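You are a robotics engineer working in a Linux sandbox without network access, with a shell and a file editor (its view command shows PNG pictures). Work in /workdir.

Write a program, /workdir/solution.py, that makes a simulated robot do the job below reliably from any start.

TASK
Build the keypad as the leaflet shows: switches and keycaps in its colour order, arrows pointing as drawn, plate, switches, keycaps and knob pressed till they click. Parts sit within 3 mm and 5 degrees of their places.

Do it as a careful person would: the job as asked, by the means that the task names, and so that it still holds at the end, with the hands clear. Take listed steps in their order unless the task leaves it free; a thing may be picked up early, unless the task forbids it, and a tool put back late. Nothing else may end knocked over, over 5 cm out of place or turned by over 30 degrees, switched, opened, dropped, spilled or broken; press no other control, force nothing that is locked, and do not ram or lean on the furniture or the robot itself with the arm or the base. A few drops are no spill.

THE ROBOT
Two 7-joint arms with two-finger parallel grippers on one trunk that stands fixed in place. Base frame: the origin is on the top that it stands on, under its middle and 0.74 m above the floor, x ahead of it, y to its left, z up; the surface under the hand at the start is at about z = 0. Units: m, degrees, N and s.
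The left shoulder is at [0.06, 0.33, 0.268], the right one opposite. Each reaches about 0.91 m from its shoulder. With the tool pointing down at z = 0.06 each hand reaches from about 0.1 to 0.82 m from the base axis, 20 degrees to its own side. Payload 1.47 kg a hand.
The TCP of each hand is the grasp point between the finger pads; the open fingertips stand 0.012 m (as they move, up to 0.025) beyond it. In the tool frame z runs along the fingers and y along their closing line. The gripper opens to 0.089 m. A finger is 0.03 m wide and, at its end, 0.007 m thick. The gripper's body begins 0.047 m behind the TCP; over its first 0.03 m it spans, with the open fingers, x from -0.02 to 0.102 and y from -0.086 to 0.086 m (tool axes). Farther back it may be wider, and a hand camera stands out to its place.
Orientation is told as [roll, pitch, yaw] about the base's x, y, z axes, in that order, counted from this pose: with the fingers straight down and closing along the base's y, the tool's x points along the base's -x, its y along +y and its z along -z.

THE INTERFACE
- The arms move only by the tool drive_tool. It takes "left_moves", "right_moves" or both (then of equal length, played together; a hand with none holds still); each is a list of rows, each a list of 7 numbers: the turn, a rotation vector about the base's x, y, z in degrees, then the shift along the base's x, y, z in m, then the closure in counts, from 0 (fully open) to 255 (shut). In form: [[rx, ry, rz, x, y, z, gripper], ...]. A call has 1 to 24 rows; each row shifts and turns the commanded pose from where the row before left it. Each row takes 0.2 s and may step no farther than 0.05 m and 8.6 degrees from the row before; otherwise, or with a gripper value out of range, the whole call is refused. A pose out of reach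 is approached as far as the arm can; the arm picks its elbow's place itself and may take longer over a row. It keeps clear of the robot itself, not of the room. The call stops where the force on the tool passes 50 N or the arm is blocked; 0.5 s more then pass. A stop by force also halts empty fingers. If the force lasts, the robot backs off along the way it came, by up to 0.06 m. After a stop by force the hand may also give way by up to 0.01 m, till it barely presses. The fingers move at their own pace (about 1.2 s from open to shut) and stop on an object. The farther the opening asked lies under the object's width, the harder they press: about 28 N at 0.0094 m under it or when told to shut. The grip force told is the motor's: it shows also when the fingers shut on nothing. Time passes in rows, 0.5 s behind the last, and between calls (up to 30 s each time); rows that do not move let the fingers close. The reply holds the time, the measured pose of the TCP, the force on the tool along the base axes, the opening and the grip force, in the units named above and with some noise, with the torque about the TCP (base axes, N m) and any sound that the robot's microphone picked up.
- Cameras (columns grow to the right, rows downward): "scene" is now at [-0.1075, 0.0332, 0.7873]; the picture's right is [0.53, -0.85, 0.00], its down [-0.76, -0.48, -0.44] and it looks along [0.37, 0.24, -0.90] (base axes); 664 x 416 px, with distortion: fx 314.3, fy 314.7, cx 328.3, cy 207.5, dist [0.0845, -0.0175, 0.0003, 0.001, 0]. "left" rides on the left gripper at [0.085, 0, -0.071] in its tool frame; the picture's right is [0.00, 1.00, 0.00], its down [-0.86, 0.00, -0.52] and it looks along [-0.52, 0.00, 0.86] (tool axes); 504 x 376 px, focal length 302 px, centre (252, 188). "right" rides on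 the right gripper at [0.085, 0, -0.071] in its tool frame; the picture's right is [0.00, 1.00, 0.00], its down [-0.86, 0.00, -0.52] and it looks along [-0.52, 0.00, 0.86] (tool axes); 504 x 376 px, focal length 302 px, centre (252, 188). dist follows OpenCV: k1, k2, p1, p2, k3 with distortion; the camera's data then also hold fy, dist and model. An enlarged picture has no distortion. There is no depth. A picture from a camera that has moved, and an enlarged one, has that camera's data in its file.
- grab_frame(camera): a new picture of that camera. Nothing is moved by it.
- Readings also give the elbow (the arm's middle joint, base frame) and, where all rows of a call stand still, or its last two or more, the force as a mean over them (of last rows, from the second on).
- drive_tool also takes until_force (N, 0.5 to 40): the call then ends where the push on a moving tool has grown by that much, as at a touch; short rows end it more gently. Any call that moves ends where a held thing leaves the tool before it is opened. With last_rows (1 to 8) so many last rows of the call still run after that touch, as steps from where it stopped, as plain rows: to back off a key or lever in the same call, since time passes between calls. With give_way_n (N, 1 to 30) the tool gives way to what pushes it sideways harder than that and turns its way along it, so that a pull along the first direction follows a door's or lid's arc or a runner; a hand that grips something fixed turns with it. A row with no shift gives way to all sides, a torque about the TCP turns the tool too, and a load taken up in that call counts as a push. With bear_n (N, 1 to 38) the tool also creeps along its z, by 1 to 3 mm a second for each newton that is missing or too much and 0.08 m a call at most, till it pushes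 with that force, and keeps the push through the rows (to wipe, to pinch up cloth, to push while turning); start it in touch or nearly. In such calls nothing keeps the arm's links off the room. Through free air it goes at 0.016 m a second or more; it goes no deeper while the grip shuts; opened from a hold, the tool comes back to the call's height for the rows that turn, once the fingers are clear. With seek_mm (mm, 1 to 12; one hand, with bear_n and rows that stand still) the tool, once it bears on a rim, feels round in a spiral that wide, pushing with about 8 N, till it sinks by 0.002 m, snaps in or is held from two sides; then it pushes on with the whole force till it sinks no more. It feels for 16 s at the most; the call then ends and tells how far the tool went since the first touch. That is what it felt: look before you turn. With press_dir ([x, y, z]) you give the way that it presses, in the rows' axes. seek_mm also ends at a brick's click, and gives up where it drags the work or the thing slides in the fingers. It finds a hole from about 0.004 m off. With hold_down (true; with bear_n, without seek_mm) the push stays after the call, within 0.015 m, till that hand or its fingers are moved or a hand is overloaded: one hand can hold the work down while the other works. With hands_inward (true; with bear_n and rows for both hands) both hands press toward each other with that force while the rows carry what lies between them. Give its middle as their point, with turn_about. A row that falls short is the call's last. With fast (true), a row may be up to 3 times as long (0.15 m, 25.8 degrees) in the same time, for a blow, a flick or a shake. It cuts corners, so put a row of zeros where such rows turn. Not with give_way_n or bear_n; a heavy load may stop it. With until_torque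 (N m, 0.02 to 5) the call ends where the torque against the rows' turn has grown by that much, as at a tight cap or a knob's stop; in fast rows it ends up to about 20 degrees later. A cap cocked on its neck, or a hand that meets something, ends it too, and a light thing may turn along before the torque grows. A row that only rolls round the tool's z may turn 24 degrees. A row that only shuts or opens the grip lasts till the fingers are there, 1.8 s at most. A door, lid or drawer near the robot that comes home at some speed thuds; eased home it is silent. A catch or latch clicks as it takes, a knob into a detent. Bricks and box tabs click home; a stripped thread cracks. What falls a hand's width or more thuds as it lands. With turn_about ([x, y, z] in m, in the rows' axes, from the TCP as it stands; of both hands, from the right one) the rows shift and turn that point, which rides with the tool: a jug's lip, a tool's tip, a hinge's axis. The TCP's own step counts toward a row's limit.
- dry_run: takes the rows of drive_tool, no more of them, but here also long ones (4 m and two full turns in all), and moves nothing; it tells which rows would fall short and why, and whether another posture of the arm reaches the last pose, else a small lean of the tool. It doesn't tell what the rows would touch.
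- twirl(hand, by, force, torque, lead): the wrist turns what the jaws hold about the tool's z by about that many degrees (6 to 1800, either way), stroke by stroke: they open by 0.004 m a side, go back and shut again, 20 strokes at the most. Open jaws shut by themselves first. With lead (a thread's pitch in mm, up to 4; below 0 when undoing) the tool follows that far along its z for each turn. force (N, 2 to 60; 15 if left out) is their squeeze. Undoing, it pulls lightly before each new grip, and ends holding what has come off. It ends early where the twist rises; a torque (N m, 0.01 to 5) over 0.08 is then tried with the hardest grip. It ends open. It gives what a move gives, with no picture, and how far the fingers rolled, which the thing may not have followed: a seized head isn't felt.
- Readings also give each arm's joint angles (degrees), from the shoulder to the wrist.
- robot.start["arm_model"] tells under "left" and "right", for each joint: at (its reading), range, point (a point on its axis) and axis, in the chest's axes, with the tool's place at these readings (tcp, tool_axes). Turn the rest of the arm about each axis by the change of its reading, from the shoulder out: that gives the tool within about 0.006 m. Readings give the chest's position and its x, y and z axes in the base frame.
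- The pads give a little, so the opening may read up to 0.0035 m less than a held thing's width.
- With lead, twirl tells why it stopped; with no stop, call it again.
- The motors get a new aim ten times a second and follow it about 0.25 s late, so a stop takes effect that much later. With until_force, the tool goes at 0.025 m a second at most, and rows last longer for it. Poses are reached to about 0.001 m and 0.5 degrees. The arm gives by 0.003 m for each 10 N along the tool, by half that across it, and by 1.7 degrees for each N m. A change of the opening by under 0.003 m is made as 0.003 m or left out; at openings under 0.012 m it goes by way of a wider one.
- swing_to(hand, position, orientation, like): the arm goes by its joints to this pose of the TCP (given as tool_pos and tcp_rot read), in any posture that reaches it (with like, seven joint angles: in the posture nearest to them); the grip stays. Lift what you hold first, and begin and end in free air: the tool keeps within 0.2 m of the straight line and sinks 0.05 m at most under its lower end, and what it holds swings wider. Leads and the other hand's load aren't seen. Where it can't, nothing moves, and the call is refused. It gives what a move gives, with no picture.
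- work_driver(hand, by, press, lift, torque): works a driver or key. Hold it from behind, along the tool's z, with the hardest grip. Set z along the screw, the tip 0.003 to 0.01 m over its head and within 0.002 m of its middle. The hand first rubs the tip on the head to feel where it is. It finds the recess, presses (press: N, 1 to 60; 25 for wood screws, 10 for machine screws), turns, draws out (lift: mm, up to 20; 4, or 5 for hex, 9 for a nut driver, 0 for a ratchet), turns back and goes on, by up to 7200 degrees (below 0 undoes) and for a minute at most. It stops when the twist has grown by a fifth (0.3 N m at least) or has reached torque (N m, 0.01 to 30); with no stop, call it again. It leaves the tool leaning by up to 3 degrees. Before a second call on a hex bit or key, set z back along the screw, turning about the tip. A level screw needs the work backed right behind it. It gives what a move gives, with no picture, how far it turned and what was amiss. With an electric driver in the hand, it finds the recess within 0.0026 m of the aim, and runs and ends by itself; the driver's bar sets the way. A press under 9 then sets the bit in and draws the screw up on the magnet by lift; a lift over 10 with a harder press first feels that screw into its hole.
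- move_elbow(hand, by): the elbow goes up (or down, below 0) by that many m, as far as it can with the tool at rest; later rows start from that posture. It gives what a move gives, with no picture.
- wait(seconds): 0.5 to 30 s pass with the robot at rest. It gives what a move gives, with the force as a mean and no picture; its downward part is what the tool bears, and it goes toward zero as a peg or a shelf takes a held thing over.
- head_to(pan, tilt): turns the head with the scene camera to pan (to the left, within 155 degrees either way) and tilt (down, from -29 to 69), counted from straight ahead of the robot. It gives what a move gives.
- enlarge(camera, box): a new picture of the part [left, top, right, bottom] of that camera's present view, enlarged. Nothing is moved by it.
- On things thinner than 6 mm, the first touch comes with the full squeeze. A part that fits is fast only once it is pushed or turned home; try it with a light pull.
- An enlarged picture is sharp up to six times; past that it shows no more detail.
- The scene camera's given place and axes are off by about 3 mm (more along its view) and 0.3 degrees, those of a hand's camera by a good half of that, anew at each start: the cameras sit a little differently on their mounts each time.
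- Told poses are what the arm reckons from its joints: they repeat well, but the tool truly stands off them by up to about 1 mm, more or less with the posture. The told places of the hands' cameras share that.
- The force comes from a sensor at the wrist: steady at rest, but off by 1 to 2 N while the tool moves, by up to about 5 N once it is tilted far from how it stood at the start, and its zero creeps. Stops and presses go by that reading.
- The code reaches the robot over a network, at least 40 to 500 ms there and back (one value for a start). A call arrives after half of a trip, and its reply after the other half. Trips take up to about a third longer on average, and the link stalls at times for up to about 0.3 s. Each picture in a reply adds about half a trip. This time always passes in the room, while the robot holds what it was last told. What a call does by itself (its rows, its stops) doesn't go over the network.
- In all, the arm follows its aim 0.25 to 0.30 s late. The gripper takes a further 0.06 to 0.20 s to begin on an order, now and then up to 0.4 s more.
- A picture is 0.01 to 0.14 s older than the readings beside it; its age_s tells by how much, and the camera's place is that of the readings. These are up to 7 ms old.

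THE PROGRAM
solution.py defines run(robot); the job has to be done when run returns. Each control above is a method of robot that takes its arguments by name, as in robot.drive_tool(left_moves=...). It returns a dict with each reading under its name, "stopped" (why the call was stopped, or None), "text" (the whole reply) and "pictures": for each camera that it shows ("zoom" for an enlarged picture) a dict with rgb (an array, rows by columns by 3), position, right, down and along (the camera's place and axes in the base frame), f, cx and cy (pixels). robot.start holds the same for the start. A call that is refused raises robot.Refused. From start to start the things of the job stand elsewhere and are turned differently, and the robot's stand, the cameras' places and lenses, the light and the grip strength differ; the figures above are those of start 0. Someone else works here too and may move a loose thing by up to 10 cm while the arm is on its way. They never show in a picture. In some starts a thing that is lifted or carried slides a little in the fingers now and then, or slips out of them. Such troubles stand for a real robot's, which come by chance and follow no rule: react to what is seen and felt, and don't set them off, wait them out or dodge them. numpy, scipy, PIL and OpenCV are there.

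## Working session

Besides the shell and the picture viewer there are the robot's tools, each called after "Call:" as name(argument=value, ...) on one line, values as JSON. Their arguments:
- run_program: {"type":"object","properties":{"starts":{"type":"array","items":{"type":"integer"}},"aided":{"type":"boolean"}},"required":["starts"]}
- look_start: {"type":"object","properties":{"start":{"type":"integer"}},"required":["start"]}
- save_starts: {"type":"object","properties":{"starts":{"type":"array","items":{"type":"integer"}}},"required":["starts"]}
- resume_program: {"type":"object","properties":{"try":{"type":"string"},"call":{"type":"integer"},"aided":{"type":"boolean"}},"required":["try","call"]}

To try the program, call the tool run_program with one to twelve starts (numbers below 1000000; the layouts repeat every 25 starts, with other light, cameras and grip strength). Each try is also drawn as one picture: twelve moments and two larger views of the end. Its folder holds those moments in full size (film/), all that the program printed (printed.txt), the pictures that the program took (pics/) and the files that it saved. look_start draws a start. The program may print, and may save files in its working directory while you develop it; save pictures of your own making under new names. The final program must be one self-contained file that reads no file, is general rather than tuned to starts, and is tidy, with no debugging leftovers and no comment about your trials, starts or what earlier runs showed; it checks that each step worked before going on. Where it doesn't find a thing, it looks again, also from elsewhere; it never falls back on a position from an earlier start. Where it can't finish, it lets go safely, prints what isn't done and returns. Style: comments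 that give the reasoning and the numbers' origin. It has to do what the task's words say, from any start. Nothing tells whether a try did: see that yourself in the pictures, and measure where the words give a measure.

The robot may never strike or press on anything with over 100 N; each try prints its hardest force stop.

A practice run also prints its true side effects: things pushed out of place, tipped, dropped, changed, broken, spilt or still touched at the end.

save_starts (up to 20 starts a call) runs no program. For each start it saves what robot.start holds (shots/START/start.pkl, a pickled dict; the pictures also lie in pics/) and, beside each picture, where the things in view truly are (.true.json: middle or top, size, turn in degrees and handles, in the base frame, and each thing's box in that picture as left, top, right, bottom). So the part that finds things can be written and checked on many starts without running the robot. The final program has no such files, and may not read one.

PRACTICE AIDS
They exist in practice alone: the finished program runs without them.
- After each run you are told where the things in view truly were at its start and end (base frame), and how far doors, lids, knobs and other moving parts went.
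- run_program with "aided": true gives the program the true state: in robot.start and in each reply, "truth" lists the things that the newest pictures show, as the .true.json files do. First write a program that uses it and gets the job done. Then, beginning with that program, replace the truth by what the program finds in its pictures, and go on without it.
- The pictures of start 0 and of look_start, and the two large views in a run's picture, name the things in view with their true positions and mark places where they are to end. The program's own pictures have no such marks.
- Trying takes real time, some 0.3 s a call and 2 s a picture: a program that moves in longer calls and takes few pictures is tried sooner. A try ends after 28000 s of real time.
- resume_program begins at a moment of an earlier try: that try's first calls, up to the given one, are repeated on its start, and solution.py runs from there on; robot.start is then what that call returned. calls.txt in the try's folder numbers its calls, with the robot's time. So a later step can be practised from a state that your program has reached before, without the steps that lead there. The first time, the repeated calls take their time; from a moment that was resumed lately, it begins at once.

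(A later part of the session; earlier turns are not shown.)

```bash
cd /workdir && cat src/a_head.py src/b_geom.py src/c_parts.py src/d_fit.py
```

```text
import math
import re
from collections import namedtuple
from itertools import chain, islice, product, tee, zip_longest

import cv2
import numpy as np
from scipy import ndimage
from scipy.spatial.transform import Rotation

MM = 0.001


# ---------------------------------------------------------------------------
# Rigid poses (4 x 4 matrices) and pictures
# ---------------------------------------------------------------------------

def pose(position=(0, 0, 0), rotation=None):
    T = np.eye(4)
    T[:3, 3] = position
    if rotation is not None:
        T[:3, :3] = rotation
    return T


def turn(vector):
    """Rotation matrix of a rotation vector in degrees."""
    return cv2.Rodrigues(np.radians(np.asarray(vector, float)))[0]


def flat(x, y, z, yaw):
    return pose((x, y, z), turn((0, 0, yaw)))


def inverse(T):
    return pose(-T[:3, :3].T @ T[:3, 3], T[:3, :3].T)


def apply(T, points):
    return np.asarray(points, float) @ T[:3, :3].T + T[:3, 3]


def yaw_of(T):
    return math.degrees(math.atan2(T[1, 0] - T[0, 1], T[0, 0] + T[1, 1]))


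def tilt_of(T):
    """Angle between the z axis of T and the vertical, up or down."""
    return math.degrees(math.acos(min(1.0, abs(T[2, 2]))))


def rotation_between(A, B):
    """Rotation vector (degrees, outer frame) that takes the axes of A to those of B."""
    return Rotation.from_matrix(B[:3, :3] @ A[:3, :3].T).as_rotvec(degrees=True)


def is_near(A, B, millimetres, degrees, any_yaw=False):
    angles = rotation_between(A, B)[:2 if any_yaw else 3]
    return np.linalg.norm(A[:3, 3] - B[:3, 3]) < millimetres * MM and np.linalg.norm(angles) < degrees


def wrap(angle, period=360.0):
    return (angle + period / 2) % period - period / 2


def camera_pose(picture):
    axes = np.array([picture["right"], picture["down"], picture["along"]], float).T
    u, _, vt = np.linalg.svd(axes)
    return pose(picture["position"], u @ vt)


class View:
    """A picture without distortion and the pose of its camera."""

    def __init__(self, picture, camera=None):
        self.rgb = np.ascontiguousarray(picture["rgb"])
        self.T = camera_pose(picture) if camera is None else camera
        self.eye = self.T[:3, 3]
        self.f = float(picture["f"])
        # The principal point is told from the picture's corner, array indices count from a pixel's middle.
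        self.centre = np.array([picture["cx"], picture["cy"]], float) - 0.5
        self.size = np.array(self.rgb.shape[1::-1])
        self.blockers = []
        self._smooth = {}

    def project(self, points):
        d = (np.asarray(points, float) - self.eye) @ self.T[:3, :3]
        return d[..., :2] / np.maximum(d[..., 2:], 1e-4) * self.f + self.centre

    def rays(self, pixels):
        xy = (np.asarray(pixels, float) - self.centre) / self.f
        return np.concatenate([xy, np.ones_like(xy[..., :1])], -1) @ self.T[:3, :3].T

    def on_plane(self, pixels, z):
        d = self.rays(pixels)
        return self.eye + d * (z - self.eye[2]) / np.minimum(d[..., 2:], -1e-4)

    def scale(self, point):
        """Pixels per metre at a point."""
        return self.f / max(1e-3, (np.asarray(point) - self.eye) @ self.T[:3, 2])

    def inside(self, pixels, margin=0):
        return np.all((pixels >= margin) & (pixels <= self.size - 1 - margin), -1)

    def reduced(self, factor):
        """The same view with a whole number of pixels merged into one."""
        width, height = self.size // factor
        rgb = cv2.resize(self.rgb[:height * factor, :width * factor], (width, height), interpolation=cv2.INTER_AREA)
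        cx, cy = (self.centre + 0.5) / factor
        view = View(dict(rgb=rgb, f=self.f / factor, cx=cx, cy=cy), self.T)
        view.blockers = self.blockers
        return view

    def colours(self, points):
        """The colours at which points (rows x columns x 3) appear, and which of them are in plain sight."""
        pixels = self.project(points).astype(np.float32)
        clear = np.ones(self.rgb.shape[:2], np.uint8)
        for solid, _ in self.blockers:
            cv2.fillConvexPoly(clear, cv2.convexHull(self.project(solid.corners).astype(np.int32)), 0)
        clear = cv2.erode(clear, np.ones((5, 5), np.uint8))
        return cv2.remap(self.smooth(0.7), pixels, None, cv2.INTER_LINEAR), cv2.remap(clear, pixels, None, cv2.INTER_NEAREST) > 0

    def smooth(self, sigma):
        if sigma not in self._smooth:
            self._smooth[sigma] = cv2.GaussianBlur(self.rgb.astype(np.float32), (0, 0), sigma)
        return self._smooth[sigma]


# ---------------------------------------------------------------------------
# Shapes: convex solids that hide things, and edges that are looked for
# ---------------------------------------------------------------------------

def rect(width, depth, z, x=0.0, y=0.0):
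    """Corners (anticlockwise, m) of a level rectangle given in mm."""
    return np.array([[x + i * width / 2, y + j * depth / 2, z] for i, j in ((1, -1), (1, 1), (-1, 1), (-1, -1))]) * MM


def ring(diameter, z, x=0.0, y=0.0, sides=24):
    a = np.arange(sides) * 2 * np.pi / sides
    return np.stack([x + diameter / 2 * np.cos(a), y + diameter / 2 * np.sin(a), np.full(sides, z)], 1) * MM


class Solid:
    """The convex body between two like polygons."""

    def __init__(self, low, high):
        self.low, self.high = low, high
        self.corners = np.vstack([low, high])
        sides = np.cross(np.roll(low, -1, 0) - low, high - low)
        top = np.cross(high[1] - high[0], high[2] - high[1])
        normals = np.vstack([sides, top, -top])
        self.normals = normals / np.linalg.norm(normals, axis=1, keepdims=True)
        self.offsets = np.sum(self.normals * np.vstack([low, high[0], low[0]]), 1)

    def moved(self, T):
        return Solid(apply(T, self.low), apply(T, self.high))

    def hides(self, eye, points, margin=0.0):
        """Which points lie behind the solid, grown by margin, as seen from eye."""
        room = self.offsets + margin - self.normals @ eye
        speed = (points - eye) @ self.normals.T
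        t = room / np.where(np.abs(speed) < 1e-12, 1e-12, speed)
        enter = np.where(speed < 0, t, -np.inf).max(1)
        leave = np.where(speed >= 0, t, np.inf).min(1)
        return (enter < leave) & (enter < 1) & (leave > 0)


class Shape:
    """A part as solids and edges. An edge with a side is expected brighter (+1) or darker (-1) on its left."""

    def __init__(self):
        self.solids, self.rounds, self.edges = [], [], []

    def line(self, a, b, weight=1.0, side=0):
        self.edges.append(np.r_[a, b, weight, side])
        return self

    def loop(self, corners, weight=1.0, side=0):
        for a, b in zip(corners, np.roll(corners, -1, 0)):
            self.line(a, b, weight, side)
        return self

    def body(self, low, high, foot=1.0, top=1.0, upright=1.0):
        """Add a solid; the three weights tell how far its lower, upper and upright edges are trusted."""
        solid = Solid(low, high)
        self.solids.append(solid)
        if foot:
            self.loop(low, foot)
        if top:
            self.loop(high, top)
        if upright and len(low) > 8:
            self.rounds.append((solid, upright))
        elif upright:
            for a, b in zip(low, high):
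                self.line(a, b, upright)
        return self

    def add(self, other, T, weight=1.0):
        """Mount another shape at pose T; with weight 0 it only hides things."""
        self.solids += [s.moved(T) for s in other.solids]
        if weight:
            self.rounds += [(s.moved(T), w * weight) for s, w in other.rounds]
            self.edges += [np.r_[apply(T, e[:3]), apply(T, e[3:6]), e[6] * weight, e[7]] for e in other.edges]
        return self

    def corners(self):
        return np.vstack([s.corners for s in self.solids])

    def samples(self, eye, spacing):
        """Points on the edges that can be seen from eye, with their directions, weights and sides."""
        edges = list(self.edges)
        for solid, weight in self.rounds:
            front = solid.normals[:-2] @ eye > solid.offsets[:-2]
            edges += [np.r_[solid.low[i], solid.high[i], weight, 0] for i in np.flatnonzero(front != np.roll(front, 1))]
        edges = np.array(edges)
        along = edges[:, 3:6] - edges[:, :3]
        length = np.linalg.norm(along, axis=1)
        count = np.maximum(1, np.round(length / spacing)).astype(int)
        index = np.repeat(np.arange(len(edges)), count)
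        share = (np.arange(len(index)) - np.repeat(np.cumsum(count) - count, count) + 0.5) / count[index]
        points = edges[index, :3] + along[index] * share[:, None]
        seen = np.ones(len(points), bool)
        for solid in self.solids:
            seen &= ~solid.hides(eye, points, -0.02 * MM)
        index = index[seen]
        weight = edges[index, 6] * np.minimum(1, length[index] / count[index] / spacing)
        return points[seen], along[index] / length[index, None], weight, edges[index, 7]


# ---------------------------------------------------------------------------
# The parts of the kit. Sizes are in mm as measured in close views; each part's
# origin is the middle of its underside, and x runs along the row to the knob.
# ---------------------------------------------------------------------------

KEY_X = (-45.0, -26.0, -7.0, 12.0)
KNOB_X = 40.0
PIN_X = 60.5
CASE_TOP = 15.0


def case_shape():
    shape = Shape().body(rect(132.2, 50, 1.2), rect(132.2, 50, 10.4), foot=0.5, top=0.3, upright=0.3)
    shape.body(rect(129.6, 49.7, 10.4), rect(129.6, 49.7, CASE_TOP), foot=0, upright=0.3)
    shape.loop(rect(113.4, 33.5, CASE_TOP), 1, -1)
    for x in (-PIN_X, PIN_X):
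        shape.body(ring(3.9, CASE_TOP, x), ring(3.9, 18.6, x), top=0)
        shape.body(ring(3.9, 18.6, x), ring(1.9, 20.3, x), foot=0)
    return shape


def board_shape():
    shape = Shape().body(rect(110, 30, 0), rect(110, 30, 1.6), foot=0.5, upright=0)
    for x in KEY_X:
        shape.body(rect(10.8, 5.7, 1.6, x), rect(10.8, 5.7, 3.5, x), upright=0)
    shape.body(rect(12, 12, 1.6, KNOB_X), rect(12, 12, 3.5, KNOB_X), foot=0, upright=0)
    shape.body(ring(9, 3.5, KNOB_X), ring(9, 10, KNOB_X))
    shape.body(ring(6, 10, KNOB_X), ring(6, 19, KNOB_X))
    return shape.body(ring(6, 19, KNOB_X), ring(2.7, 20.5, KNOB_X), foot=0)


def plate_shape():
    shape = Shape().body(rect(130, 50.1, 0), rect(130, 50.1, 5), foot=0.5)
    for x in KEY_X:
        shape.loop(rect(14.07, 14.07, 5, x), 1, -1)
    for x, diameter in ((KNOB_X, 10.2), (-PIN_X, 4.3), (PIN_X, 4.3)):
        shape.loop(ring(diameter, 5, x), 1, -1)
    return shape


def switch_shape():
    shape = Shape().body(rect(12.2, 12.2, 0), rect(13.8, 13.8, 1.2), foot=0.5, top=0, upright=0)
    shape.body(rect(13.8, 13.8, 1.2), rect(13.8, 13.8, 5), top=0)
    shape.body(rect(15.5, 15.5, 5), rect(15.5, 15.5, 6), top=0)
    shape.body(rect(14.5, 14.5, 6), rect(13.8, 13.8, 11.55), foot=0)
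    shape.body(rect(4.04, 4.04, 11.55), rect(4.04, 4.04, 14.1), top=0.3)
    return shape.body(rect(4.04, 4.04, 14.1), rect(2.65, 2.65, 15.1), foot=0)


def cap_shape(arrow):
    """A keycap with a white arrow at that angle from its x axis, or with a white square if arrow is None."""
    shape = Shape().body(rect(17.95, 17.95, 0), rect(18.15, 18.15, 3.4), top=0.5)
    shape.body(rect(18.15, 18.15, 3.4), rect(14.8, 14.8, 11), foot=0)
    shape.loop(rect(6.4, 6.4, 0), 1, 1)  # the socket, seen from below
    if arrow is None:
        return shape.loop(rect(6.4, 6.4, 11.25), 1.5, 1)
    triangle = np.array([[3.74, 0, 11.25], [-3.68, 4.32, 11.25], [-3.68, -4.32, 11.25]]) * MM
    return shape.loop(triangle @ turn((0, 0, arrow)).T, 1.5, 1)


def knob_shape():
    """A twelve-sided skirt, with flats across x and y, under a round top."""
    shape = Shape().body(*(ring(20, z, sides=12) @ turn((0, 0, 15)).T for z in (0, 10)), top=0)
    shape.loop(ring(7, 0), 2)  # the bore, seen from below
    shape.body(ring(19.3, 10), ring(19.3, 14.7), foot=0, top=0)
    return shape.body(ring(19.3, 14.7), ring(18.8, 15.1), foot=0.3, upright=0)


class Part:
    """A piece of the kit. It looks the same after a turn by symmetry degrees; T is its pose once it has been seen."""

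    def __init__(self, name, kind, colour, shape, symmetry, x=0.0):
        self.name, self.kind, self.colour, self.shape, self.symmetry, self.x = name, kind, colour, shape, symmetry, x
        self.size = np.ptp(shape.corners(), axis=0)
        self.middle = np.array([0, 0, self.size[2] / 2])
        self.small = self.size[0] < 0.03
        self.T = None
        self.lost = None  # where it was when it was last missed

    def place(self, T=None):
        """The level pose of its middle when it lies at T, or as it was last seen."""
        T = self.T if T is None else T
        return flat(*apply(T, self.middle), yaw_of(T))

    def lies_at(self, place, distance):
        return np.linalg.norm((self.place() - place)[:2, 3]) < distance

    def lose(self, T=None):
        self.T, self.lost = None, (self.T if T is None else T)[:2, 3]


def kit():
    """The parts in the order of the leaflet's steps; colours and arrows are listed from the label's end to the knob's."""
    parts = [Part("case", "case", None, case_shape(), 180), Part("board", "board", None, board_shape(), 360),
             Part("plate", "plate", None, plate_shape(), 360)]
    for x, colour in zip(KEY_X, ("red", "blue", "brown", "yellow")):
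        parts.append(Part(colour + " switch", "switch", colour, switch_shape(), 90, x))
    for x, colour, arrow in zip(KEY_X, ("green", "orange", "purple", "teal"), (0, None, -90, 90)):
        parts.append(Part(colour + " keycap", "cap", colour, cap_shape(arrow), 90 if arrow is None else 360, x))
    return parts + [Part("knob", "knob", "gold", knob_shape(), 30, KNOB_X)]


# ---------------------------------------------------------------------------
# Fitting a shape to the edges in a picture
# ---------------------------------------------------------------------------

def find_edges(view, shape, T, reach, spacing):
    """For points on the shape's visible edges: the nearest clear colour step across them, within reach pixels."""
    scale = view.scale(T[:3, 3])
    points, along, weight, side = shape.samples(apply(inverse(T), view.eye), spacing / scale)
    points, along = apply(T, points), along @ T[:3, :3].T
    pixels = view.project(points)
    keep = view.inside(pixels, 3)
    for solid, margin in view.blockers:
        keep &= ~solid.hides(view.eye, points, margin)
    points, along, weight, side, pixels = points[keep], along[keep], weight[keep], side[keep], pixels[keep]
    if len(points) < 8:
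        return None
    tangent = view.project(points + along * 1e-4) - pixels
    tangent /= np.linalg.norm(tangent, axis=1, keepdims=True) + 1e-12
    normal = np.stack([tangent[:, 1], -tangent[:, 0]], 1)
    # Profiles across the edge, averaged along it against the grain.
    across = np.arange(-reach - 2, reach + 3, dtype=np.float32)
    image = view.smooth(1.0 if reach <= 6 else 1.6)
    profile = 0
    for shift in (-0.3 * spacing, 0, 0.3 * spacing):
        grid = ((pixels + shift * tangent)[:, None] + across[None, :, None] * normal[:, None]).astype(np.float32)
        profile = profile + cv2.remap(image, grid, None, cv2.INTER_LINEAR, borderMode=cv2.BORDER_REPLICATE) / 3
    slope = (profile[:, 2:] - profile[:, :-2]) / 2
    # Relative to the square root of the brightness, so that edges within dark parts count as well.
    strength = np.linalg.norm(slope, axis=2)
    strength[side[:, None] * slope.sum(2) < 0] = 0
    contrast = strength / np.sqrt(profile[:, 1:-1].mean(2) + 10)
    middle = strength[:, 1:-1]
    peak = (middle >= strength[:, :-2]) & (middle > strength[:, 2:])
    merit = peak * np.tanh(contrast[:, 1:-1] / 0.45) * np.exp(-0.5 * (across[2:-2] / (0.8 * reach)) ** 2)
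    best = merit.argmax(1)
    row = np.arange(len(best))
    a, b, c = (strength[row, best + k] for k in range(3))
    offset = best - reach + 0.5 * (a - c) / np.minimum(a - 2 * b + c, -1e-6) * peak[row, best]
    trust = peak[row, best] * np.clip(contrast[row, best + 1] / 0.25 - 0.3, 0, 1)
    return points, pixels, normal, offset, weight, trust


def fit(view, shape, T, firm, reaches=(12, 8, 5, 3, 3), prior=None):
    """Move pose T till the shape's edges lie on the picture's.

    firm holds six tolerances (mm along its x, y, z, degrees about them) that tie the result to the prior
    (T itself if left out). Returns the pose and the share of the edges that were found in their places.
    """
    prior = T if prior is None else prior
    axes = np.kron(np.eye(2), prior[:3, :3])
    spring = axes @ np.diag(np.r_[np.multiply(firm[:3], MM), np.radians(firm[3:])] ** -2) @ axes.T
    for reach in reaches:
        found = find_edges(view, shape, T, reach, 7)
        if found is None:
            return T, 0.0
        points, pixels, normal, offset, weight, trust = found
        d = (points - view.eye) @ view.T[:3, :3]
        gradient = np.c_[normal, -np.sum(normal * d[:, :2], 1) / d[:, 2]] * (view.f / d[:, 2:]) @ view.T[:3, :3].T
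        J = np.c_[gradient, np.cross(points - T[:3, 3], gradient)]
        drift = np.r_[prior[:3, 3] - T[:3, 3], np.radians(rotation_between(T, prior))]
        step = np.zeros(6)
        for width in (reach, 0.6 * reach, 0.4 * reach, 0.3 * reach):
            # Neighbouring points share their errors, so each counts as if it were 1.5 pixels uncertain.
            w = weight * trust / (1 + ((offset - J @ step) / width) ** 2) ** 2 / 1.5 ** 2
            step = np.linalg.solve(J.T @ (J * w[:, None]) + spring, J.T @ (w * offset) + spring @ drift)
        T = pose(T[:3, 3] + step[:3], turn(np.degrees(step[3:])) @ T[:3, :3])
    hit = trust * np.exp(-0.5 * ((offset - J @ step) / 1.2) ** 2)
    return T, float(np.sum(weight * hit) / np.sum(weight))
```

```bash
cd /workdir && cat src/e_hand.py src/f_sight.py
```

```text
# ---------------------------------------------------------------------------
# One arm with its gripper and camera
# ---------------------------------------------------------------------------

DOWN = np.diag([-1.0, 1.0, -1.0])  # the tool's axes at roll = pitch = yaw = 0
FULL_OPENING = 0.0888
PICTURE = np.array([504, 376])
WRIST = pose((0, 0, -0.247))  # where the last joints meet, in the tool frame


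def tool_pose(x, y, z, yaw, lean=0.0):
    """A tool that points down; a positive lean tips it about the closing line so that the camera's side rises."""
    return pose((x, y, z), turn((0, 0, yaw)) @ turn((0, lean, 0)) @ DOWN)


def raised(T, height):
    return pose((0, 0, height)) @ T


def tip_reach(opening):
    """How far the fingertips stand beyond the TCP: they swing on links 55 mm long, from 12 mm open to 24 mm shut."""
    return math.sqrt(0.055 ** 2 - (0.0355 - (FULL_OPENING - opening) / 2) ** 2) - 0.030


def finger_marks():
    """Edges of the fully open fingers in the tool frame (mm), with the side on which the brighter table lies."""
    shape = Shape()
    for hand in (1, -1):
        for a, b, side in (((-10, 44.4, 11), (10, 44.4, 11), 1), ((15, 52.14, -4), (15, 52.14, 7), -1),
                           ((14.95, 46.6, 11.2), (14.95, 50.6, 11.2), 1), ((-14.28, 44.4, -8), (-14.28, 44.4, 5), 1)):
            shape.line(np.multiply(a, (MM, hand * MM, MM)), np.multiply(b, (MM, hand * MM, MM)), 1, side * hand)
    return shape


def row_between(A, B):
    return np.r_[rotation_between(A, B), B[:3, 3] - A[:3, 3]]


def stepped(T, row):
    return pose(T[:3, 3] + row[3:], turn(row[:3]) @ T[:3, :3])


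class Hand:
    """T is the measured pose of the tool, aim the commanded one, which rows are counted from."""

    def __init__(self, robot, name):
        self.robot, self.name = robot, name
        self.base = np.array(robot.start["arm_model"][name]["point"][0][:2])
        self.counts = 0
        self.snaps = 0
        self.read(robot.start)
        self.aim = self.T
        picture = robot.start["pictures"][name]
        self.focal = float(picture["f"])
        self.mount = self.told_mount = inverse(self.T) @ camera_pose(picture)

    def read(self, reply):
        angles = reply[self.name + "_tcp_rot"]
        self.T = pose(reply[self.name + "_tool_pos"], Rotation.from_euler("xyz", angles, True).as_matrix() @ DOWN)
        self.opening = reply[self.name + "_opening"]
        self.joints = reply[self.name + "_joint angles"]
        self.force = np.array(reply[self.name + "_wrist_force"])
        self.snaps += len(re.findall("snap|click", reply.get("heard") or ""))

    def drive(self, rows, loaded=False, **options):
        """Play rows and tell whether all were reached; loaded says that the arm is meant to be bent by a push."""
        for first in range(0, len(rows), 24):
            chunk = rows[first:first + 24]
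            moves = [[*map(float, row), self.counts] for row in chunk]
            reply = self.robot.drive_tool(**{self.name + "_moves": moves}, **options)
            self.read(reply)
            if reply["stopped"] or any("out of reach" in key for key in reply):
                self.aim = self.T
                return False
            for row in chunk:
                self.aim = stepped(self.aim, row)
            if not loaded:
                # Each stop scatters by 0.3 mm about the aim, so the aim is known best as a running mean.
                error = row_between(self.aim, self.T)
                astray = np.linalg.norm(error[3:]) > 2 * MM or np.linalg.norm(error[:3]) > 1.5
                self.aim = self.T if astray else stepped(self.aim, 0.3 * error)
        return True

    def move(self, *poses, step=0.012, **options):
        """Go through poses on straight lines, in rows of at most step metres and 8 degrees; tell whether it got there."""
        for _ in range(3):
            rows = []
            for A, B in zip((self.aim, *poses), poses):
                row = row_between(A, B)
                count = max(1, math.ceil(np.linalg.norm(row[:3]) / 8), math.ceil(np.linalg.norm(row[3:]) / step))
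                rows += [row / count] * count
            if not self.drive(rows, **options):
                return False
            if is_near(self.aim, poses[-1], 1.5, 1.5):
                return True
            # Next to a joint's end the arm can stay behind without saying so.
            poses = poses[-1:]
        return False

    def lower(self, T, force):
        """Go slowly to T; True if something was touched on the way."""
        return not self.move(T, step=2.5 * MM, until_force=force)

    def wiggle(self, degrees):
        """Bear lightly on what is held and turn it to and fro, so that its chamfer draws it in."""
        self.drive([np.r_[0, 0, sign * degrees, 0, 0, 0] for sign in (1, -1, -1, 1) * 2], bear_n=9)
        self.aim = self.T

    def seek(self):
        """Bear lightly on a rim and feel round for the hole; tell whether the tool sank."""
        height = self.T[2, 3]
        self.drive([np.zeros(6)] * 2, bear_n=8, seek_mm=3)
        self.aim = self.T
        return self.T[2, 3] < height - 0.7 * MM

    def rise(self, height):
        return self.move(raised(self.aim, height))

    def set_opening(self, opening):
        self.counts = round(255 * (1 - opening / FULL_OPENING))

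    def grip(self, opening):
        self.set_opening(opening)
        self.drive([np.zeros(6)])

    def can_follow(self, poses):
        """Ask the robot whether the arm gets through these poses without meeting a joint's end or itself."""
        if len(poses) > 24:
            poses = [poses[round(i)] for i in np.linspace(0, len(poses) - 3, 22)] + poses[-2:]
        moves = [[*map(float, row_between(A, B)), self.counts] for A, B in zip((self.aim, *poses), poses)]
        try:
            reply = self.robot.dry_run(**{self.name + "_moves": moves})
        except self.robot.Refused:
            return False
        return not any("would fall short" in key for key in reply)

    def polar(self, T):
        """Radius, bearing and height of tool poses about the arm's own axis, and the tool's yaw less that bearing."""
        x, y = T[..., 0, 3] - self.base[0], T[..., 1, 3] - self.base[1]
        bearing = np.degrees(np.arctan2(y, x))
        yaw = np.degrees(np.arctan2(-T[..., 1, 0] - T[..., 0, 1], T[..., 1, 1] - T[..., 0, 0]))
        return np.stack([np.hypot(x, y), bearing, T[..., 2, 3], (yaw - bearing) % 360], -1)

    def arc(self, A, B):
        """Poses from A to B round the arm's own axis, so that the last joint never passes its end."""
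        ends = self.polar(np.array([A, B]))
        tilts = [rotation_between(pose(rotation=DOWN), flat(0, 0, 0, -e[1] - e[3]) @ T) for e, T in zip(ends, (A, B))]
        radius, bearing, height, twist = ends[1] - ends[0]
        length = np.linalg.norm([radius, math.radians(bearing) * ends[:, 0].max(), height])
        angle = np.linalg.norm([bearing + twist, *(tilts[1] - tilts[0])])
        count = math.ceil(max(length / 0.03, angle / 7.5, abs(twist) / 12, 1e-3))
        poses = []
        for share in np.arange(1, count + 1) / count:
            radius, bearing, height, twist = ends[0] + share * (ends[1] - ends[0])
            place = flat(*self.base, height, bearing) @ flat(radius, 0, 0, twist)
            poses.append(place @ pose(rotation=turn(tilts[0] + share * (tilts[1] - tilts[0])) @ DOWN))
        return poses

    def reaches(self, poses):
        """A quick first test: the last joint is 22 degrees or more from its end, and the wrist within the arm's range."""
        wrist = self.polar(poses @ WRIST)
        twists = np.abs(np.stack([wrist[..., 3], self.polar(poses)[..., 3]]) - 180).max(0)
        return (twists < 158) & (wrist[..., 0] > 0.183) & (wrist[..., 0] < 0.68)

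    def upright_elbow(self):
        """The elbow drifts sideways over many moves and uses up the last joint's range; put it back on top."""
        _, bearing, _, twist = self.polar(self.T @ WRIST)
        like = [-bearing, self.joints[1], 0, self.joints[3], 0, self.joints[5], twist - 180]
        angles = Rotation.from_matrix(self.T[:3, :3] @ DOWN).as_euler("xyz", True)
        try:
            self.read(self.robot.swing_to(hand=self.name, position=self.T[:3, 3].tolist(), orientation=angles.tolist(),
                                          like=[float(angle) for angle in like]))
        except self.robot.Refused:
            return
        self.aim = self.T

    def fingers(self, T, opening):
        """The fingers as solids with a margin, for telling what they hide."""
        tip, gap = tip_reach(opening) / MM + 0.5, opening / MM / 2
        solids = []
        for side in (1, -1):
            solids.append(Solid(rect(30, 13, tip - 45, 0, side * (gap + 6.5)), rect(30, 8, tip, 0, side * (gap + 4))))
            solids.append(Solid(rect(24, 40, tip - 75, 0, side * (gap + 23)), rect(24, 16, tip - 28, 0, side * (gap + 11))))
        return [(solid.moved(T), 0.3 * MM) for solid in solids]

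    def picture(self, box=None):
        if box is None:
            picture = self.robot.grab_frame(camera=self.name)["pictures"][self.name]
        else:
            picture = self.robot.enlarge(camera=self.name, box=[round(float(v)) for v in box])["pictures"]["zoom"]
        # The picture tells the pose to more places than the readings do.
        self.T = camera_pose(picture) @ inverse(self.told_mount)
        view = View(picture, self.T @ self.mount)
        view.blockers = self.fingers(self.T, self.opening)
        return view

    def pixels(self, T, points):
        """Where points would lie in the plain picture with the tool at T."""
        d = apply(inverse(T @ self.mount), points)
        return d[..., :2] / np.maximum(d[..., 2:], 1e-3) * self.focal + PICTURE / 2

    def look(self, points, margin=1.3):
        """A picture enlarged round the points, by six times at most."""
        pixels = np.clip(self.pixels(self.T, points), 0, PICTURE)
        low, high = pixels.min(0), pixels.max(0)
        half = PICTURE / 2 * np.clip(np.max((high - low) / PICTURE) * margin, 1 / 6, 1)
        middle = np.clip((low + high) / 2, half, PICTURE - half)
        return self.picture((*(middle - half), *(middle + half)))

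    def calibrate(self):
        """Find how the camera sits on its mount from the open fingers; returns how well they were seen."""
        view = self.picture((72, 110, 432, 376))
        view.blockers = []
        seen, quality = fit(view, finger_marks(), self.T, (4, 4, 4, 0.02, 0.02, 0.02), (14, 10, 6, 4, 3))
        self.mount = inverse(seen) @ self.T @ self.mount
        return quality


# ---------------------------------------------------------------------------
# Finding things by colour on a grid over the table, and telling them by shape
# ---------------------------------------------------------------------------

CELL = 1.5 * MM
GRID = np.stack(np.meshgrid(np.arange(-0.06, 0.66, CELL), np.arange(-0.3, 0.64, CELL), indexing="ij"), -1)
WORK_PLACE = np.array([0.27, 0.14])  # the middle of the stretch of table that the left hand reaches well
TABLE = np.array([1.13, 1.0, 0.79])  # the table top's colour when the plate and the holders are neutral grey

# Ranges of hue, chroma and brightness (the table has 1). Glare adds white, which changes neither hue nor chroma.
COLOURS = {
    "table": ((20, 60), (0.13, 0.48), (0.45, 1.7)),
    "grey": (None, (-1, 0.13), (0.65, 9)),
    "black": (None, (-1, 0.08), (-1, 0.55)),
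    "red": ((-14, 9), (0.25, 9), (0, 9)),
    "blue": ((-152, -120), (0.23, 9), (0, 9)),
    "brown": ((7, 29), (0.06, 0.42), (0.1, 0.72)),
    "yellow": ((38, 60), (0.45, 9), (0, 9)),
    "green": ((90, 150), (0.09, 9), (0, 9)),
    "orange": ((9, 30), (0.4, 9), (0, 9)),
    "purple": ((-117, -60), (0.08, 9), (0, 9)),
    "teal": ((162, 198), (0.13, 9), (0, 9)),
    "label": ((5, 30), (0.5, 9), (0, 9)),
    "gold": ((32, 60), (0.43, 9), (0, 9)),
}
# Shade takes chroma away. Below this brightness the least chroma asked for falls with it.
SHADE = {"red": 0.35, "blue": 0.6, "yellow": 0.78, "orange": 0.53, "gold": 0.7}


def likeness(rgb, colour):
    """From 0 to 1: how well white-balanced pixels match one of the colours."""
    a, b = rgb[..., 0] - (rgb[..., 1] + rgb[..., 2]) / 2, 0.866 * (rgb[..., 1] - rgb[..., 2])
    hues, chromas, brightnesses = COLOURS[colour]
    brightness = rgb.mean(-1)
    chroma = np.hypot(a, b) * np.maximum(1, SHADE.get(colour, 0) / (brightness + 0.05))
    tests = [(chroma, chromas, 0.06), (brightness, brightnesses, 0.15)]
    if hues:
        tests.append((np.mean(hues) + wrap(np.degrees(np.arctan2(b, a)) - np.mean(hues)), hues, 8))
    return np.prod([np.clip(np.minimum(v - low, high - v) / soft + 0.5, 0, 1) for v, (low, high), soft in tests], 0)


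def cell_of(points):
    index = np.rint((np.asarray(points)[..., :2] - GRID[0, 0]) / CELL).astype(int)
    return tuple(np.moveaxis(np.clip(index, 0, np.array(GRID.shape[:2]) - 1), -1, 0))


def disc(radius):
    return cv2.getStructuringElement(cv2.MORPH_ELLIPSE, (2 * round(radius / CELL) + 1,) * 2)


def patches(mask, width):
    """What is left of a mask where a square of that width fits into it."""
    return ndimage.maximum_filter(ndimage.minimum_filter(mask, round(width / CELL) | 1), round(width / CELL) | 1)


class Overview:
    """Several views from above, white-balanced on the table top and redrawn on the grid."""

    def __init__(self, views):
        self.views, self.balance = views, []
        middle = (np.abs(GRID - (0.26, 0.15)) < (0.14, 0.25)).all(-1)
        for view in views:
            rgb, seen = view.colours(np.dstack([GRID, np.zeros(GRID.shape[:2])]))
            warmth = (rgb[..., 0] - rgb[..., 2]) / (rgb.sum(-1) + 3)
            table = rgb[seen & middle & (warmth > 0.03) & (warmth < 0.2)]
            self.balance.append(np.float32(TABLE / np.median(table if len(table) else rgb[seen], 0)))
        self.gains = np.median(self.balance, 0)
        self.top = self.layers(np.zeros(GRID.shape[:2]))
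        self.seen = np.any([seen for _, seen in self.top], 0)
        self.bare = self.best("table") > 0.5
        self.leaflets = self.find_leaflets()

    def layers(self, heights):
        """For each view: the colours at those heights over the grid, and which cells it shows."""
        drawn = [view.colours(np.dstack([GRID, heights])) for view in self.views]
        return [(rgb * gains, seen) for (rgb, seen), gains in zip(drawn, self.balance)]

    def best(self, colour):
        """A cell has a colour if any view shows it so: in the others something may stand in the way."""
        return np.max([likeness(rgb, colour) * seen for rgb, seen in self.top], 0)

    def find_leaflets(self):
        """Heights of the leaflets, which stand at the back and lean away by 30 degrees from a long straight foot."""
        foot = np.zeros(GRID.shape[:2], bool)
        for rgb, seen in self.top:
            # Paper has half as much blue again as the table top, in any light.
            blue = np.where(seen, ndimage.uniform_filter(rgb[..., 2], 3), np.nan)
            foot |= (np.roll(blue, -4, 0) > np.maximum(0.7, 1.25 * np.roll(blue, 4, 0))) & np.roll(self.bare, 4, 0)
        foot &= np.abs(GRID[..., 0] - 0.47) < 0.11
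        heights = np.zeros(GRID.shape[:2], np.float32)
        for _ in range(2):
            row = ndimage.uniform_filter1d(foot.sum(1).astype(float), 7).argmax()
            along = ndimage.maximum_filter1d(patches(foot[row - 3:row + 4].any(0), 0.012), 15)
            along = patches(along, 0.05)
            edge = GRID[foot & along & (np.abs(GRID[..., 0] - GRID[row, 0, 0]) < 0.018)]
            if len(edge) < 100:
                break
            near = np.ones(len(edge), bool)
            for width in (0.012, 0.008, 0.007):
                line = np.polyfit(edge[near, 1], edge[near, 0], 1)
                near = np.abs(edge[:, 0] - np.polyval(line, edge[:, 1])) < width
            # The lower edge stands a little off the table, so the paper seems to begin up to 4 mm too far back.
            behind = GRID[..., 0] - np.polyval(line, GRID[..., 1]) + 4 * MM
            heights = np.maximum(heights, np.clip(behind * math.tan(math.radians(60)), 0, 0.27) * along)
            # The next job's leaflet stands to the right of this one.
            foot[:, max(0, along.argmax() - 20):] = False
        return heights

    def patches_like(self, part, heights):
        """For each cell: how well a patch of a small part's size has its colour while the surroundings have not."""
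        layers = self.layers(heights)
        like, black = (np.array([likeness(rgb, colour) * seen for rgb, seen in layers]) for colour in (part.colour, "black"))
        if part.kind == "switch":
            # Upside down, it shows little more than its black base.
            like = np.maximum(like, 0.6 * black * cv2.dilate(cv2.blur(like.max(0), (3, 3)), disc(0.008)))
        like = np.float32(like.sum(0) / np.maximum(np.sum([seen for _, seen in layers], 0), 1))
        offsets = np.abs(np.arange(-14, 15)) * CELL
        outside = np.maximum.outer(offsets, offsets) - part.size[0] / 2
        inner, outer = outside < -MM, (outside > 3 * MM) & (outside < 8 * MM)
        within, around = (cv2.filter2D(like, -1, mask / mask.sum()) for mask in (inner, outer))
        # A stripe, like the edge of a shelf, goes on to both sides.
        steps = np.rint([(part.size[0] + 3 * MM) / CELL * turn((0, 0, angle))[0, :2] for angle in range(0, 180, 15)]).astype(int)
        stripe = np.max([np.minimum(np.roll(within, step, (0, 1)), np.roll(within, -step, (0, 1))) for step in steps], 0)
        yield 0, within - np.maximum(around, stripe)

    def edges_like(self, part):
        """For each yaw and cell: how well the edges in the view from nearest above run like those of a long part."""
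        field, nearest = np.zeros(GRID.shape[:2], np.complex64), np.full(GRID.shape[:2], np.inf)
        for view, (rgb, seen) in zip(self.views, self.layers(np.full(GRID.shape[:2], 0.015))):
            # Doubling the gradient's angle makes steps up and steps down count alike.
            doubled = ((cv2.Sobel(rgb, -1, 0, 1) + 1j * cv2.Sobel(rgb, -1, 1, 0)) ** 2).sum(2)
            distance = np.where(ndimage.minimum_filter(seen, 5), np.linalg.norm(GRID - view.eye[:2], axis=-1), np.inf)
            field = np.where(distance < nearest, doubled / (np.abs(doubled) + 0.3), field)
            nearest = np.minimum(nearest, distance)
        points, along, weight, _ = part.shape.samples(np.array([0, 0, 0.4]), CELL)
        reach = round(np.hypot(*part.size[:2]) / 2 / CELL) + 1
        for yaw in range(0, part.symmetry, 4):
            R, kernel = turn((0, 0, yaw))[:2], np.zeros((2 * reach + 1,) * 2, np.complex64)
            np.add.at(kernel, tuple(np.rint(R @ points.T / CELL).astype(int) + reach), -weight * ((1, 1j) @ R @ along.T) ** 2)
            yield yaw, sum(cv2.filter2D(np.float32(f(field)), -1, f(kernel) / weight.sum()) for f in (np.real, np.imag))

    def candidates(self, part, scores, count):
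        """The places and yaws with the best scores. Near to where the part was last known, less will do."""
        score, yaws = np.zeros((2, *GRID.shape[:2]))
        for yaw, other in scores:
            score, yaws = np.maximum(score, other), np.where(other > score, yaw, yaws)
        if part.lost is not None:
            score *= 1 + 2 * np.exp(-np.sum((GRID - part.lost) ** 2, -1) / 0.15 ** 2)
        # The leaflet shows pictures of the parts, and the shelves behind it hold packs of many colours.
        score[(self.leaflets > 0.02) | (np.linalg.norm(GRID - WORK_PLACE, axis=-1) > 0.47)] = 0
        found = []
        while len(found) < count and score.max() > 0.12:
            cell = np.unravel_index(score.argmax(), score.shape)
            found.append(flat(*GRID[cell], 0, yaws[cell]))
            score[np.linalg.norm(GRID - GRID[cell], axis=-1) < min(part.size[1], 0.025)] = 0
        return found


def search(view, shape, guesses, firm, prior=None, bonus=lambda T: 0):
    """The best fit that starts from one of the guesses; all are tried roughly on a coarse picture first."""
    def merit(found):
        # Most things lie flat, and a tilt gives the fit more freedom to cling to the wrong edges.
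        return found[1] - 0.002 * min(tilt_of(found[0]), 25) + bonus(found[0])

    coarse = view.reduced(max(1, round(view.scale(guesses[0][:3, 3]) * MM / 3.2)))
    fits = sorted((fit(coarse, shape, T, firm, (12, 8, 5), prior) for T in guesses), key=merit)
    fits = [fit(coarse, shape, T, firm, (6, 4, 3), prior)[0] for T, _ in fits[-8 - len(fits) // 25:]]
    return max((fit(view, shape, T, firm, (6, 4, 3), prior) for T in fits), key=merit)


def shifted(T, distance):
    """T, and T moved sideways in six directions."""
    return [T] + [pose(distance * turn((0, 0, angle))[0]) @ T for angle in range(0, 360, 60)]


def turned(part, T, rotation):
    """Pose T after a turn (rotation vector in the part's own axes) about the part's middle."""
    return T @ pose(part.middle, turn(rotation)) @ pose(-part.middle)


def slid(view, part, T, direction, distance):
    """Pose T moved along the line of sight, which the picture tells least well, by distance in that direction."""
    sight = apply(T, part.middle) - view.eye
    return pose(sight * distance / (sight @ direction)) @ T


def lying_at(part, places, tilts, azimuths, yaws):
    """Poses of the part with its middle at one of the places, turned by a yaw and then tipped in some direction."""
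    return [T @ pose(rotation=turn(tilt * turn((0, 0, azimuth))[0]) @ turn((0, 0, yaw))) @ pose(-part.middle)
            for T, tilt, azimuth, yaw in product(places, tilts, azimuths, yaws)]


class Silhouette:
    """Where a view shows a small part's colour, and the black of a switch's base, within 28 mm of a point.

    screens are solids that may stand in front of the part.
    """

    def __init__(self, view, part, gains, point, screens=()):
        sight = point - view.eye
        axes = Rotation.align_vectors([sight], [view.T[:3, 2]])[0].as_matrix() @ view.T[:3, :3]
        redrawn = dict(rgb=np.zeros((112, 112)), f=np.linalg.norm(sight) / (0.5 * MM), cx=56, cy=56)
        self.part, self.point, self.view = part, point, View(redrawn, pose(view.eye, axes))
        rays = self.view.rays(np.dstack(np.meshgrid(range(112), range(112))))
        points = view.eye + rays * (np.linalg.norm(sight) - 0.75 * part.size[0])
        rgb, seen = view.colours(points)
        for solid in screens:
            seen &= ~solid.hides(view.eye, points.reshape(-1, 3)).reshape(seen.shape)
        rgb, self.seen = cv2.blur(rgb, (3, 3)) * gains, np.float32(seen)[..., None]
        self.like = np.float32(np.dstack([likeness(rgb, colour) for colour in (part.colour, "black")])) * self.seen

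    def painted(self, T):
        """The same two layers as the part at T would show them."""
        masks, height = np.zeros_like(self.like), apply(inverse(T), self.view.eye)[2]
        for solid in sorted(self.part.shape.solids, key=lambda solid: -abs(solid.high[0, 2] + solid.low[0, 2] - 2 * height)):
            black = self.part.kind == "switch" and solid.high[0, 2] < 5.5 * MM
            hull = cv2.convexHull(np.int32(np.rint(self.view.project(apply(T, solid.corners)))))
            cv2.fillConvexPoly(masks, hull, (0, 1) if black else (1, 0))
        return masks

    def shares(self, masks):
        """How much of each layer has its colour in the view; what is out of sight beyond a half counts against it."""
        return (masks * self.like).sum((0, 1)) / ((masks * self.seen).sum((0, 1)).clip(masks.sum((0, 1)) / 2) + 1)

    def agreement(self, T):
        """Up to 1 if the part at T covers just what has its colours; 0 or less within a larger thing of its colour."""
        masks = self.painted(T)
        area = masks.sum() + 1
        coloured = max(0.5, masks[..., 0].sum() / area)
        around = cv2.dilate(masks.max(2), np.ones((17, 17))) - cv2.dilate(masks.max(2), np.ones((3, 3)))
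        return self.shares(masks) @ (coloured, 1 - coloured) - np.sum(around * self.like[..., 0]) / area

    def supports(self, T):
        """Whether most of the part at T is in sight, and has its colour."""
        masks = self.painted(T)
        return (masks * self.seen).sum() > 0.55 * masks.sum() and self.shares(masks)[0] > 0.2 and self.agreement(T) > 0.15

    def guesses(self, tilts, count):
        """The poses with those tilts that cover the colours best, each slid to its best place within 12 mm."""
        part, found = self.part, []
        azimuths, yaws = (range(0, 360, 15), range(0, min(part.symmetry, 90), 30)) if any(tilts) else ([0], range(0, 90, 10))
        for azimuth, yaw in product(azimuths, yaws):
            for T in lying_at(part, [flat(*self.point, azimuth)], tilts, [0], [yaw]):
                template = self.painted(T)[24:88, 24:88] * np.float32((1, 0.6))
                _, score, _, shift = cv2.minMaxLoc(cv2.matchTemplate(self.like - 0.3 * self.seen, template, cv2.TM_CCORR))
                found.append((score, pose(self.view.T[:3, :2] @ np.subtract(shift, 24) * 0.5 * MM) @ T))
        return [T for _, T in sorted(found, key=lambda entry: -entry[0])[:count]]


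def recognise_small(view, silhouette, last):
    """The pose and the quality of a small part's best fit, however it lies; last is where it is expected, if anywhere."""
    def best(guesses, firm):
        return search(view, part.shape, guesses, firm, None, lambda T: 0.4 * silhouette.agreement(T))

    def expected(T):
        return (last is not None and np.linalg.norm(apply(T, part.middle) - apply(last, part.middle)) < 4 * MM
                and T[:3, 2] @ last[:3, 2] > math.cos(math.radians(12)))

    def merit(found):
        # A part that is tumbled, or lies otherwise than expected, has to fit clearly better.
        tumbled = np.interp(-found[0][2, 2], (-1, -0.99, -0.7), (0, 0.03, 0.06))
        return found[1] + 0.4 * silhouette.agreement(found[0]) - tumbled + 0.05 * expected(found[0])

    part, upright = silhouette.part, silhouette.guesses([0], 9)
    fits = [(upright[0], 0.0) if last is None else best(shifted(last, 2.5 * MM), (8, 8, 3, 5, 5, 8))]
    if silhouette.like[..., 0].sum() > 30 and max(map(silhouette.agreement, upright)) > -0.1:
        fits.append(best([T for U in upright for T in shifted(U, 2 * MM)[::2]], (10, 10, 2, 1.5, 1.5, 20)))
        if max(fits, key=merit)[1] < 0.88:
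            fits += [best(silhouette.guesses(tilts, 30), (4, 4, 3, 12, 12, 15))
                     for tilts in ((15, 30), (45, 62, 80, 98), (115, 135, 155, 178))]
    found = max(fits, key=merit)
    if not found[1]:
        return found
    # The outline doesn't tell where a keycap's arrow points, nor which way up the knob is: the arrow and the bore do.
    rotations = {"cap": [(0, 0, yaw) for yaw in range(0, 360, 90)], "knob": [(0, 0, 0), (180, 0, 0)]}.get(part.kind)
    if rotations:
        fits = [fit(view, part.shape, turned(part, found[0], rotation), (3, 3, 2, 3, 3, 3), (8, 5, 3, 3)) for rotation in rotations]
        found = max(fits, key=lambda other: other[1] - 0.03 * other[0][2, 2])
    # Edges in the expected place are proof enough, even if the colour is hidden.
    return found[0], found[1] * (expected(found[0]) or silhouette.supports(found[0]))


def recognise_long(view, part, place, last):
    """The pose and the quality of a long part's best fit with its middle near place; last is a hint."""
    near, yaws = shifted(place, 2.5 * MM) + shifted(place, 6 * MM)[1:], range(0, part.symmetry, 180)
    # Each stage is tried if the fit so far is under its first number, and wins if it is better by the second.
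    stages = ((0.75, 0, near, [0], [0], 1.5), (0.85, 0.03, near[:1], (8, 20), range(0, 360, 45), 8),
              (0.78, 0.03, near[7:], (12, 25, 38), range(0, 360, 45), 10))
    found = (place, 0.0) if last is None else search(view, part.shape, shifted(last, 2.5 * MM), (8, 8, 3, 5, 5, 8))
    for enough, margin, places, tilts, azimuths, firm in stages:
        if found[1] < enough:
            other = search(view, part.shape, lying_at(part, places, tilts, azimuths, yaws), (10, 10, 6, firm, firm, 20))
            found = other if other[1] >= found[1] + margin else found
    return found
```

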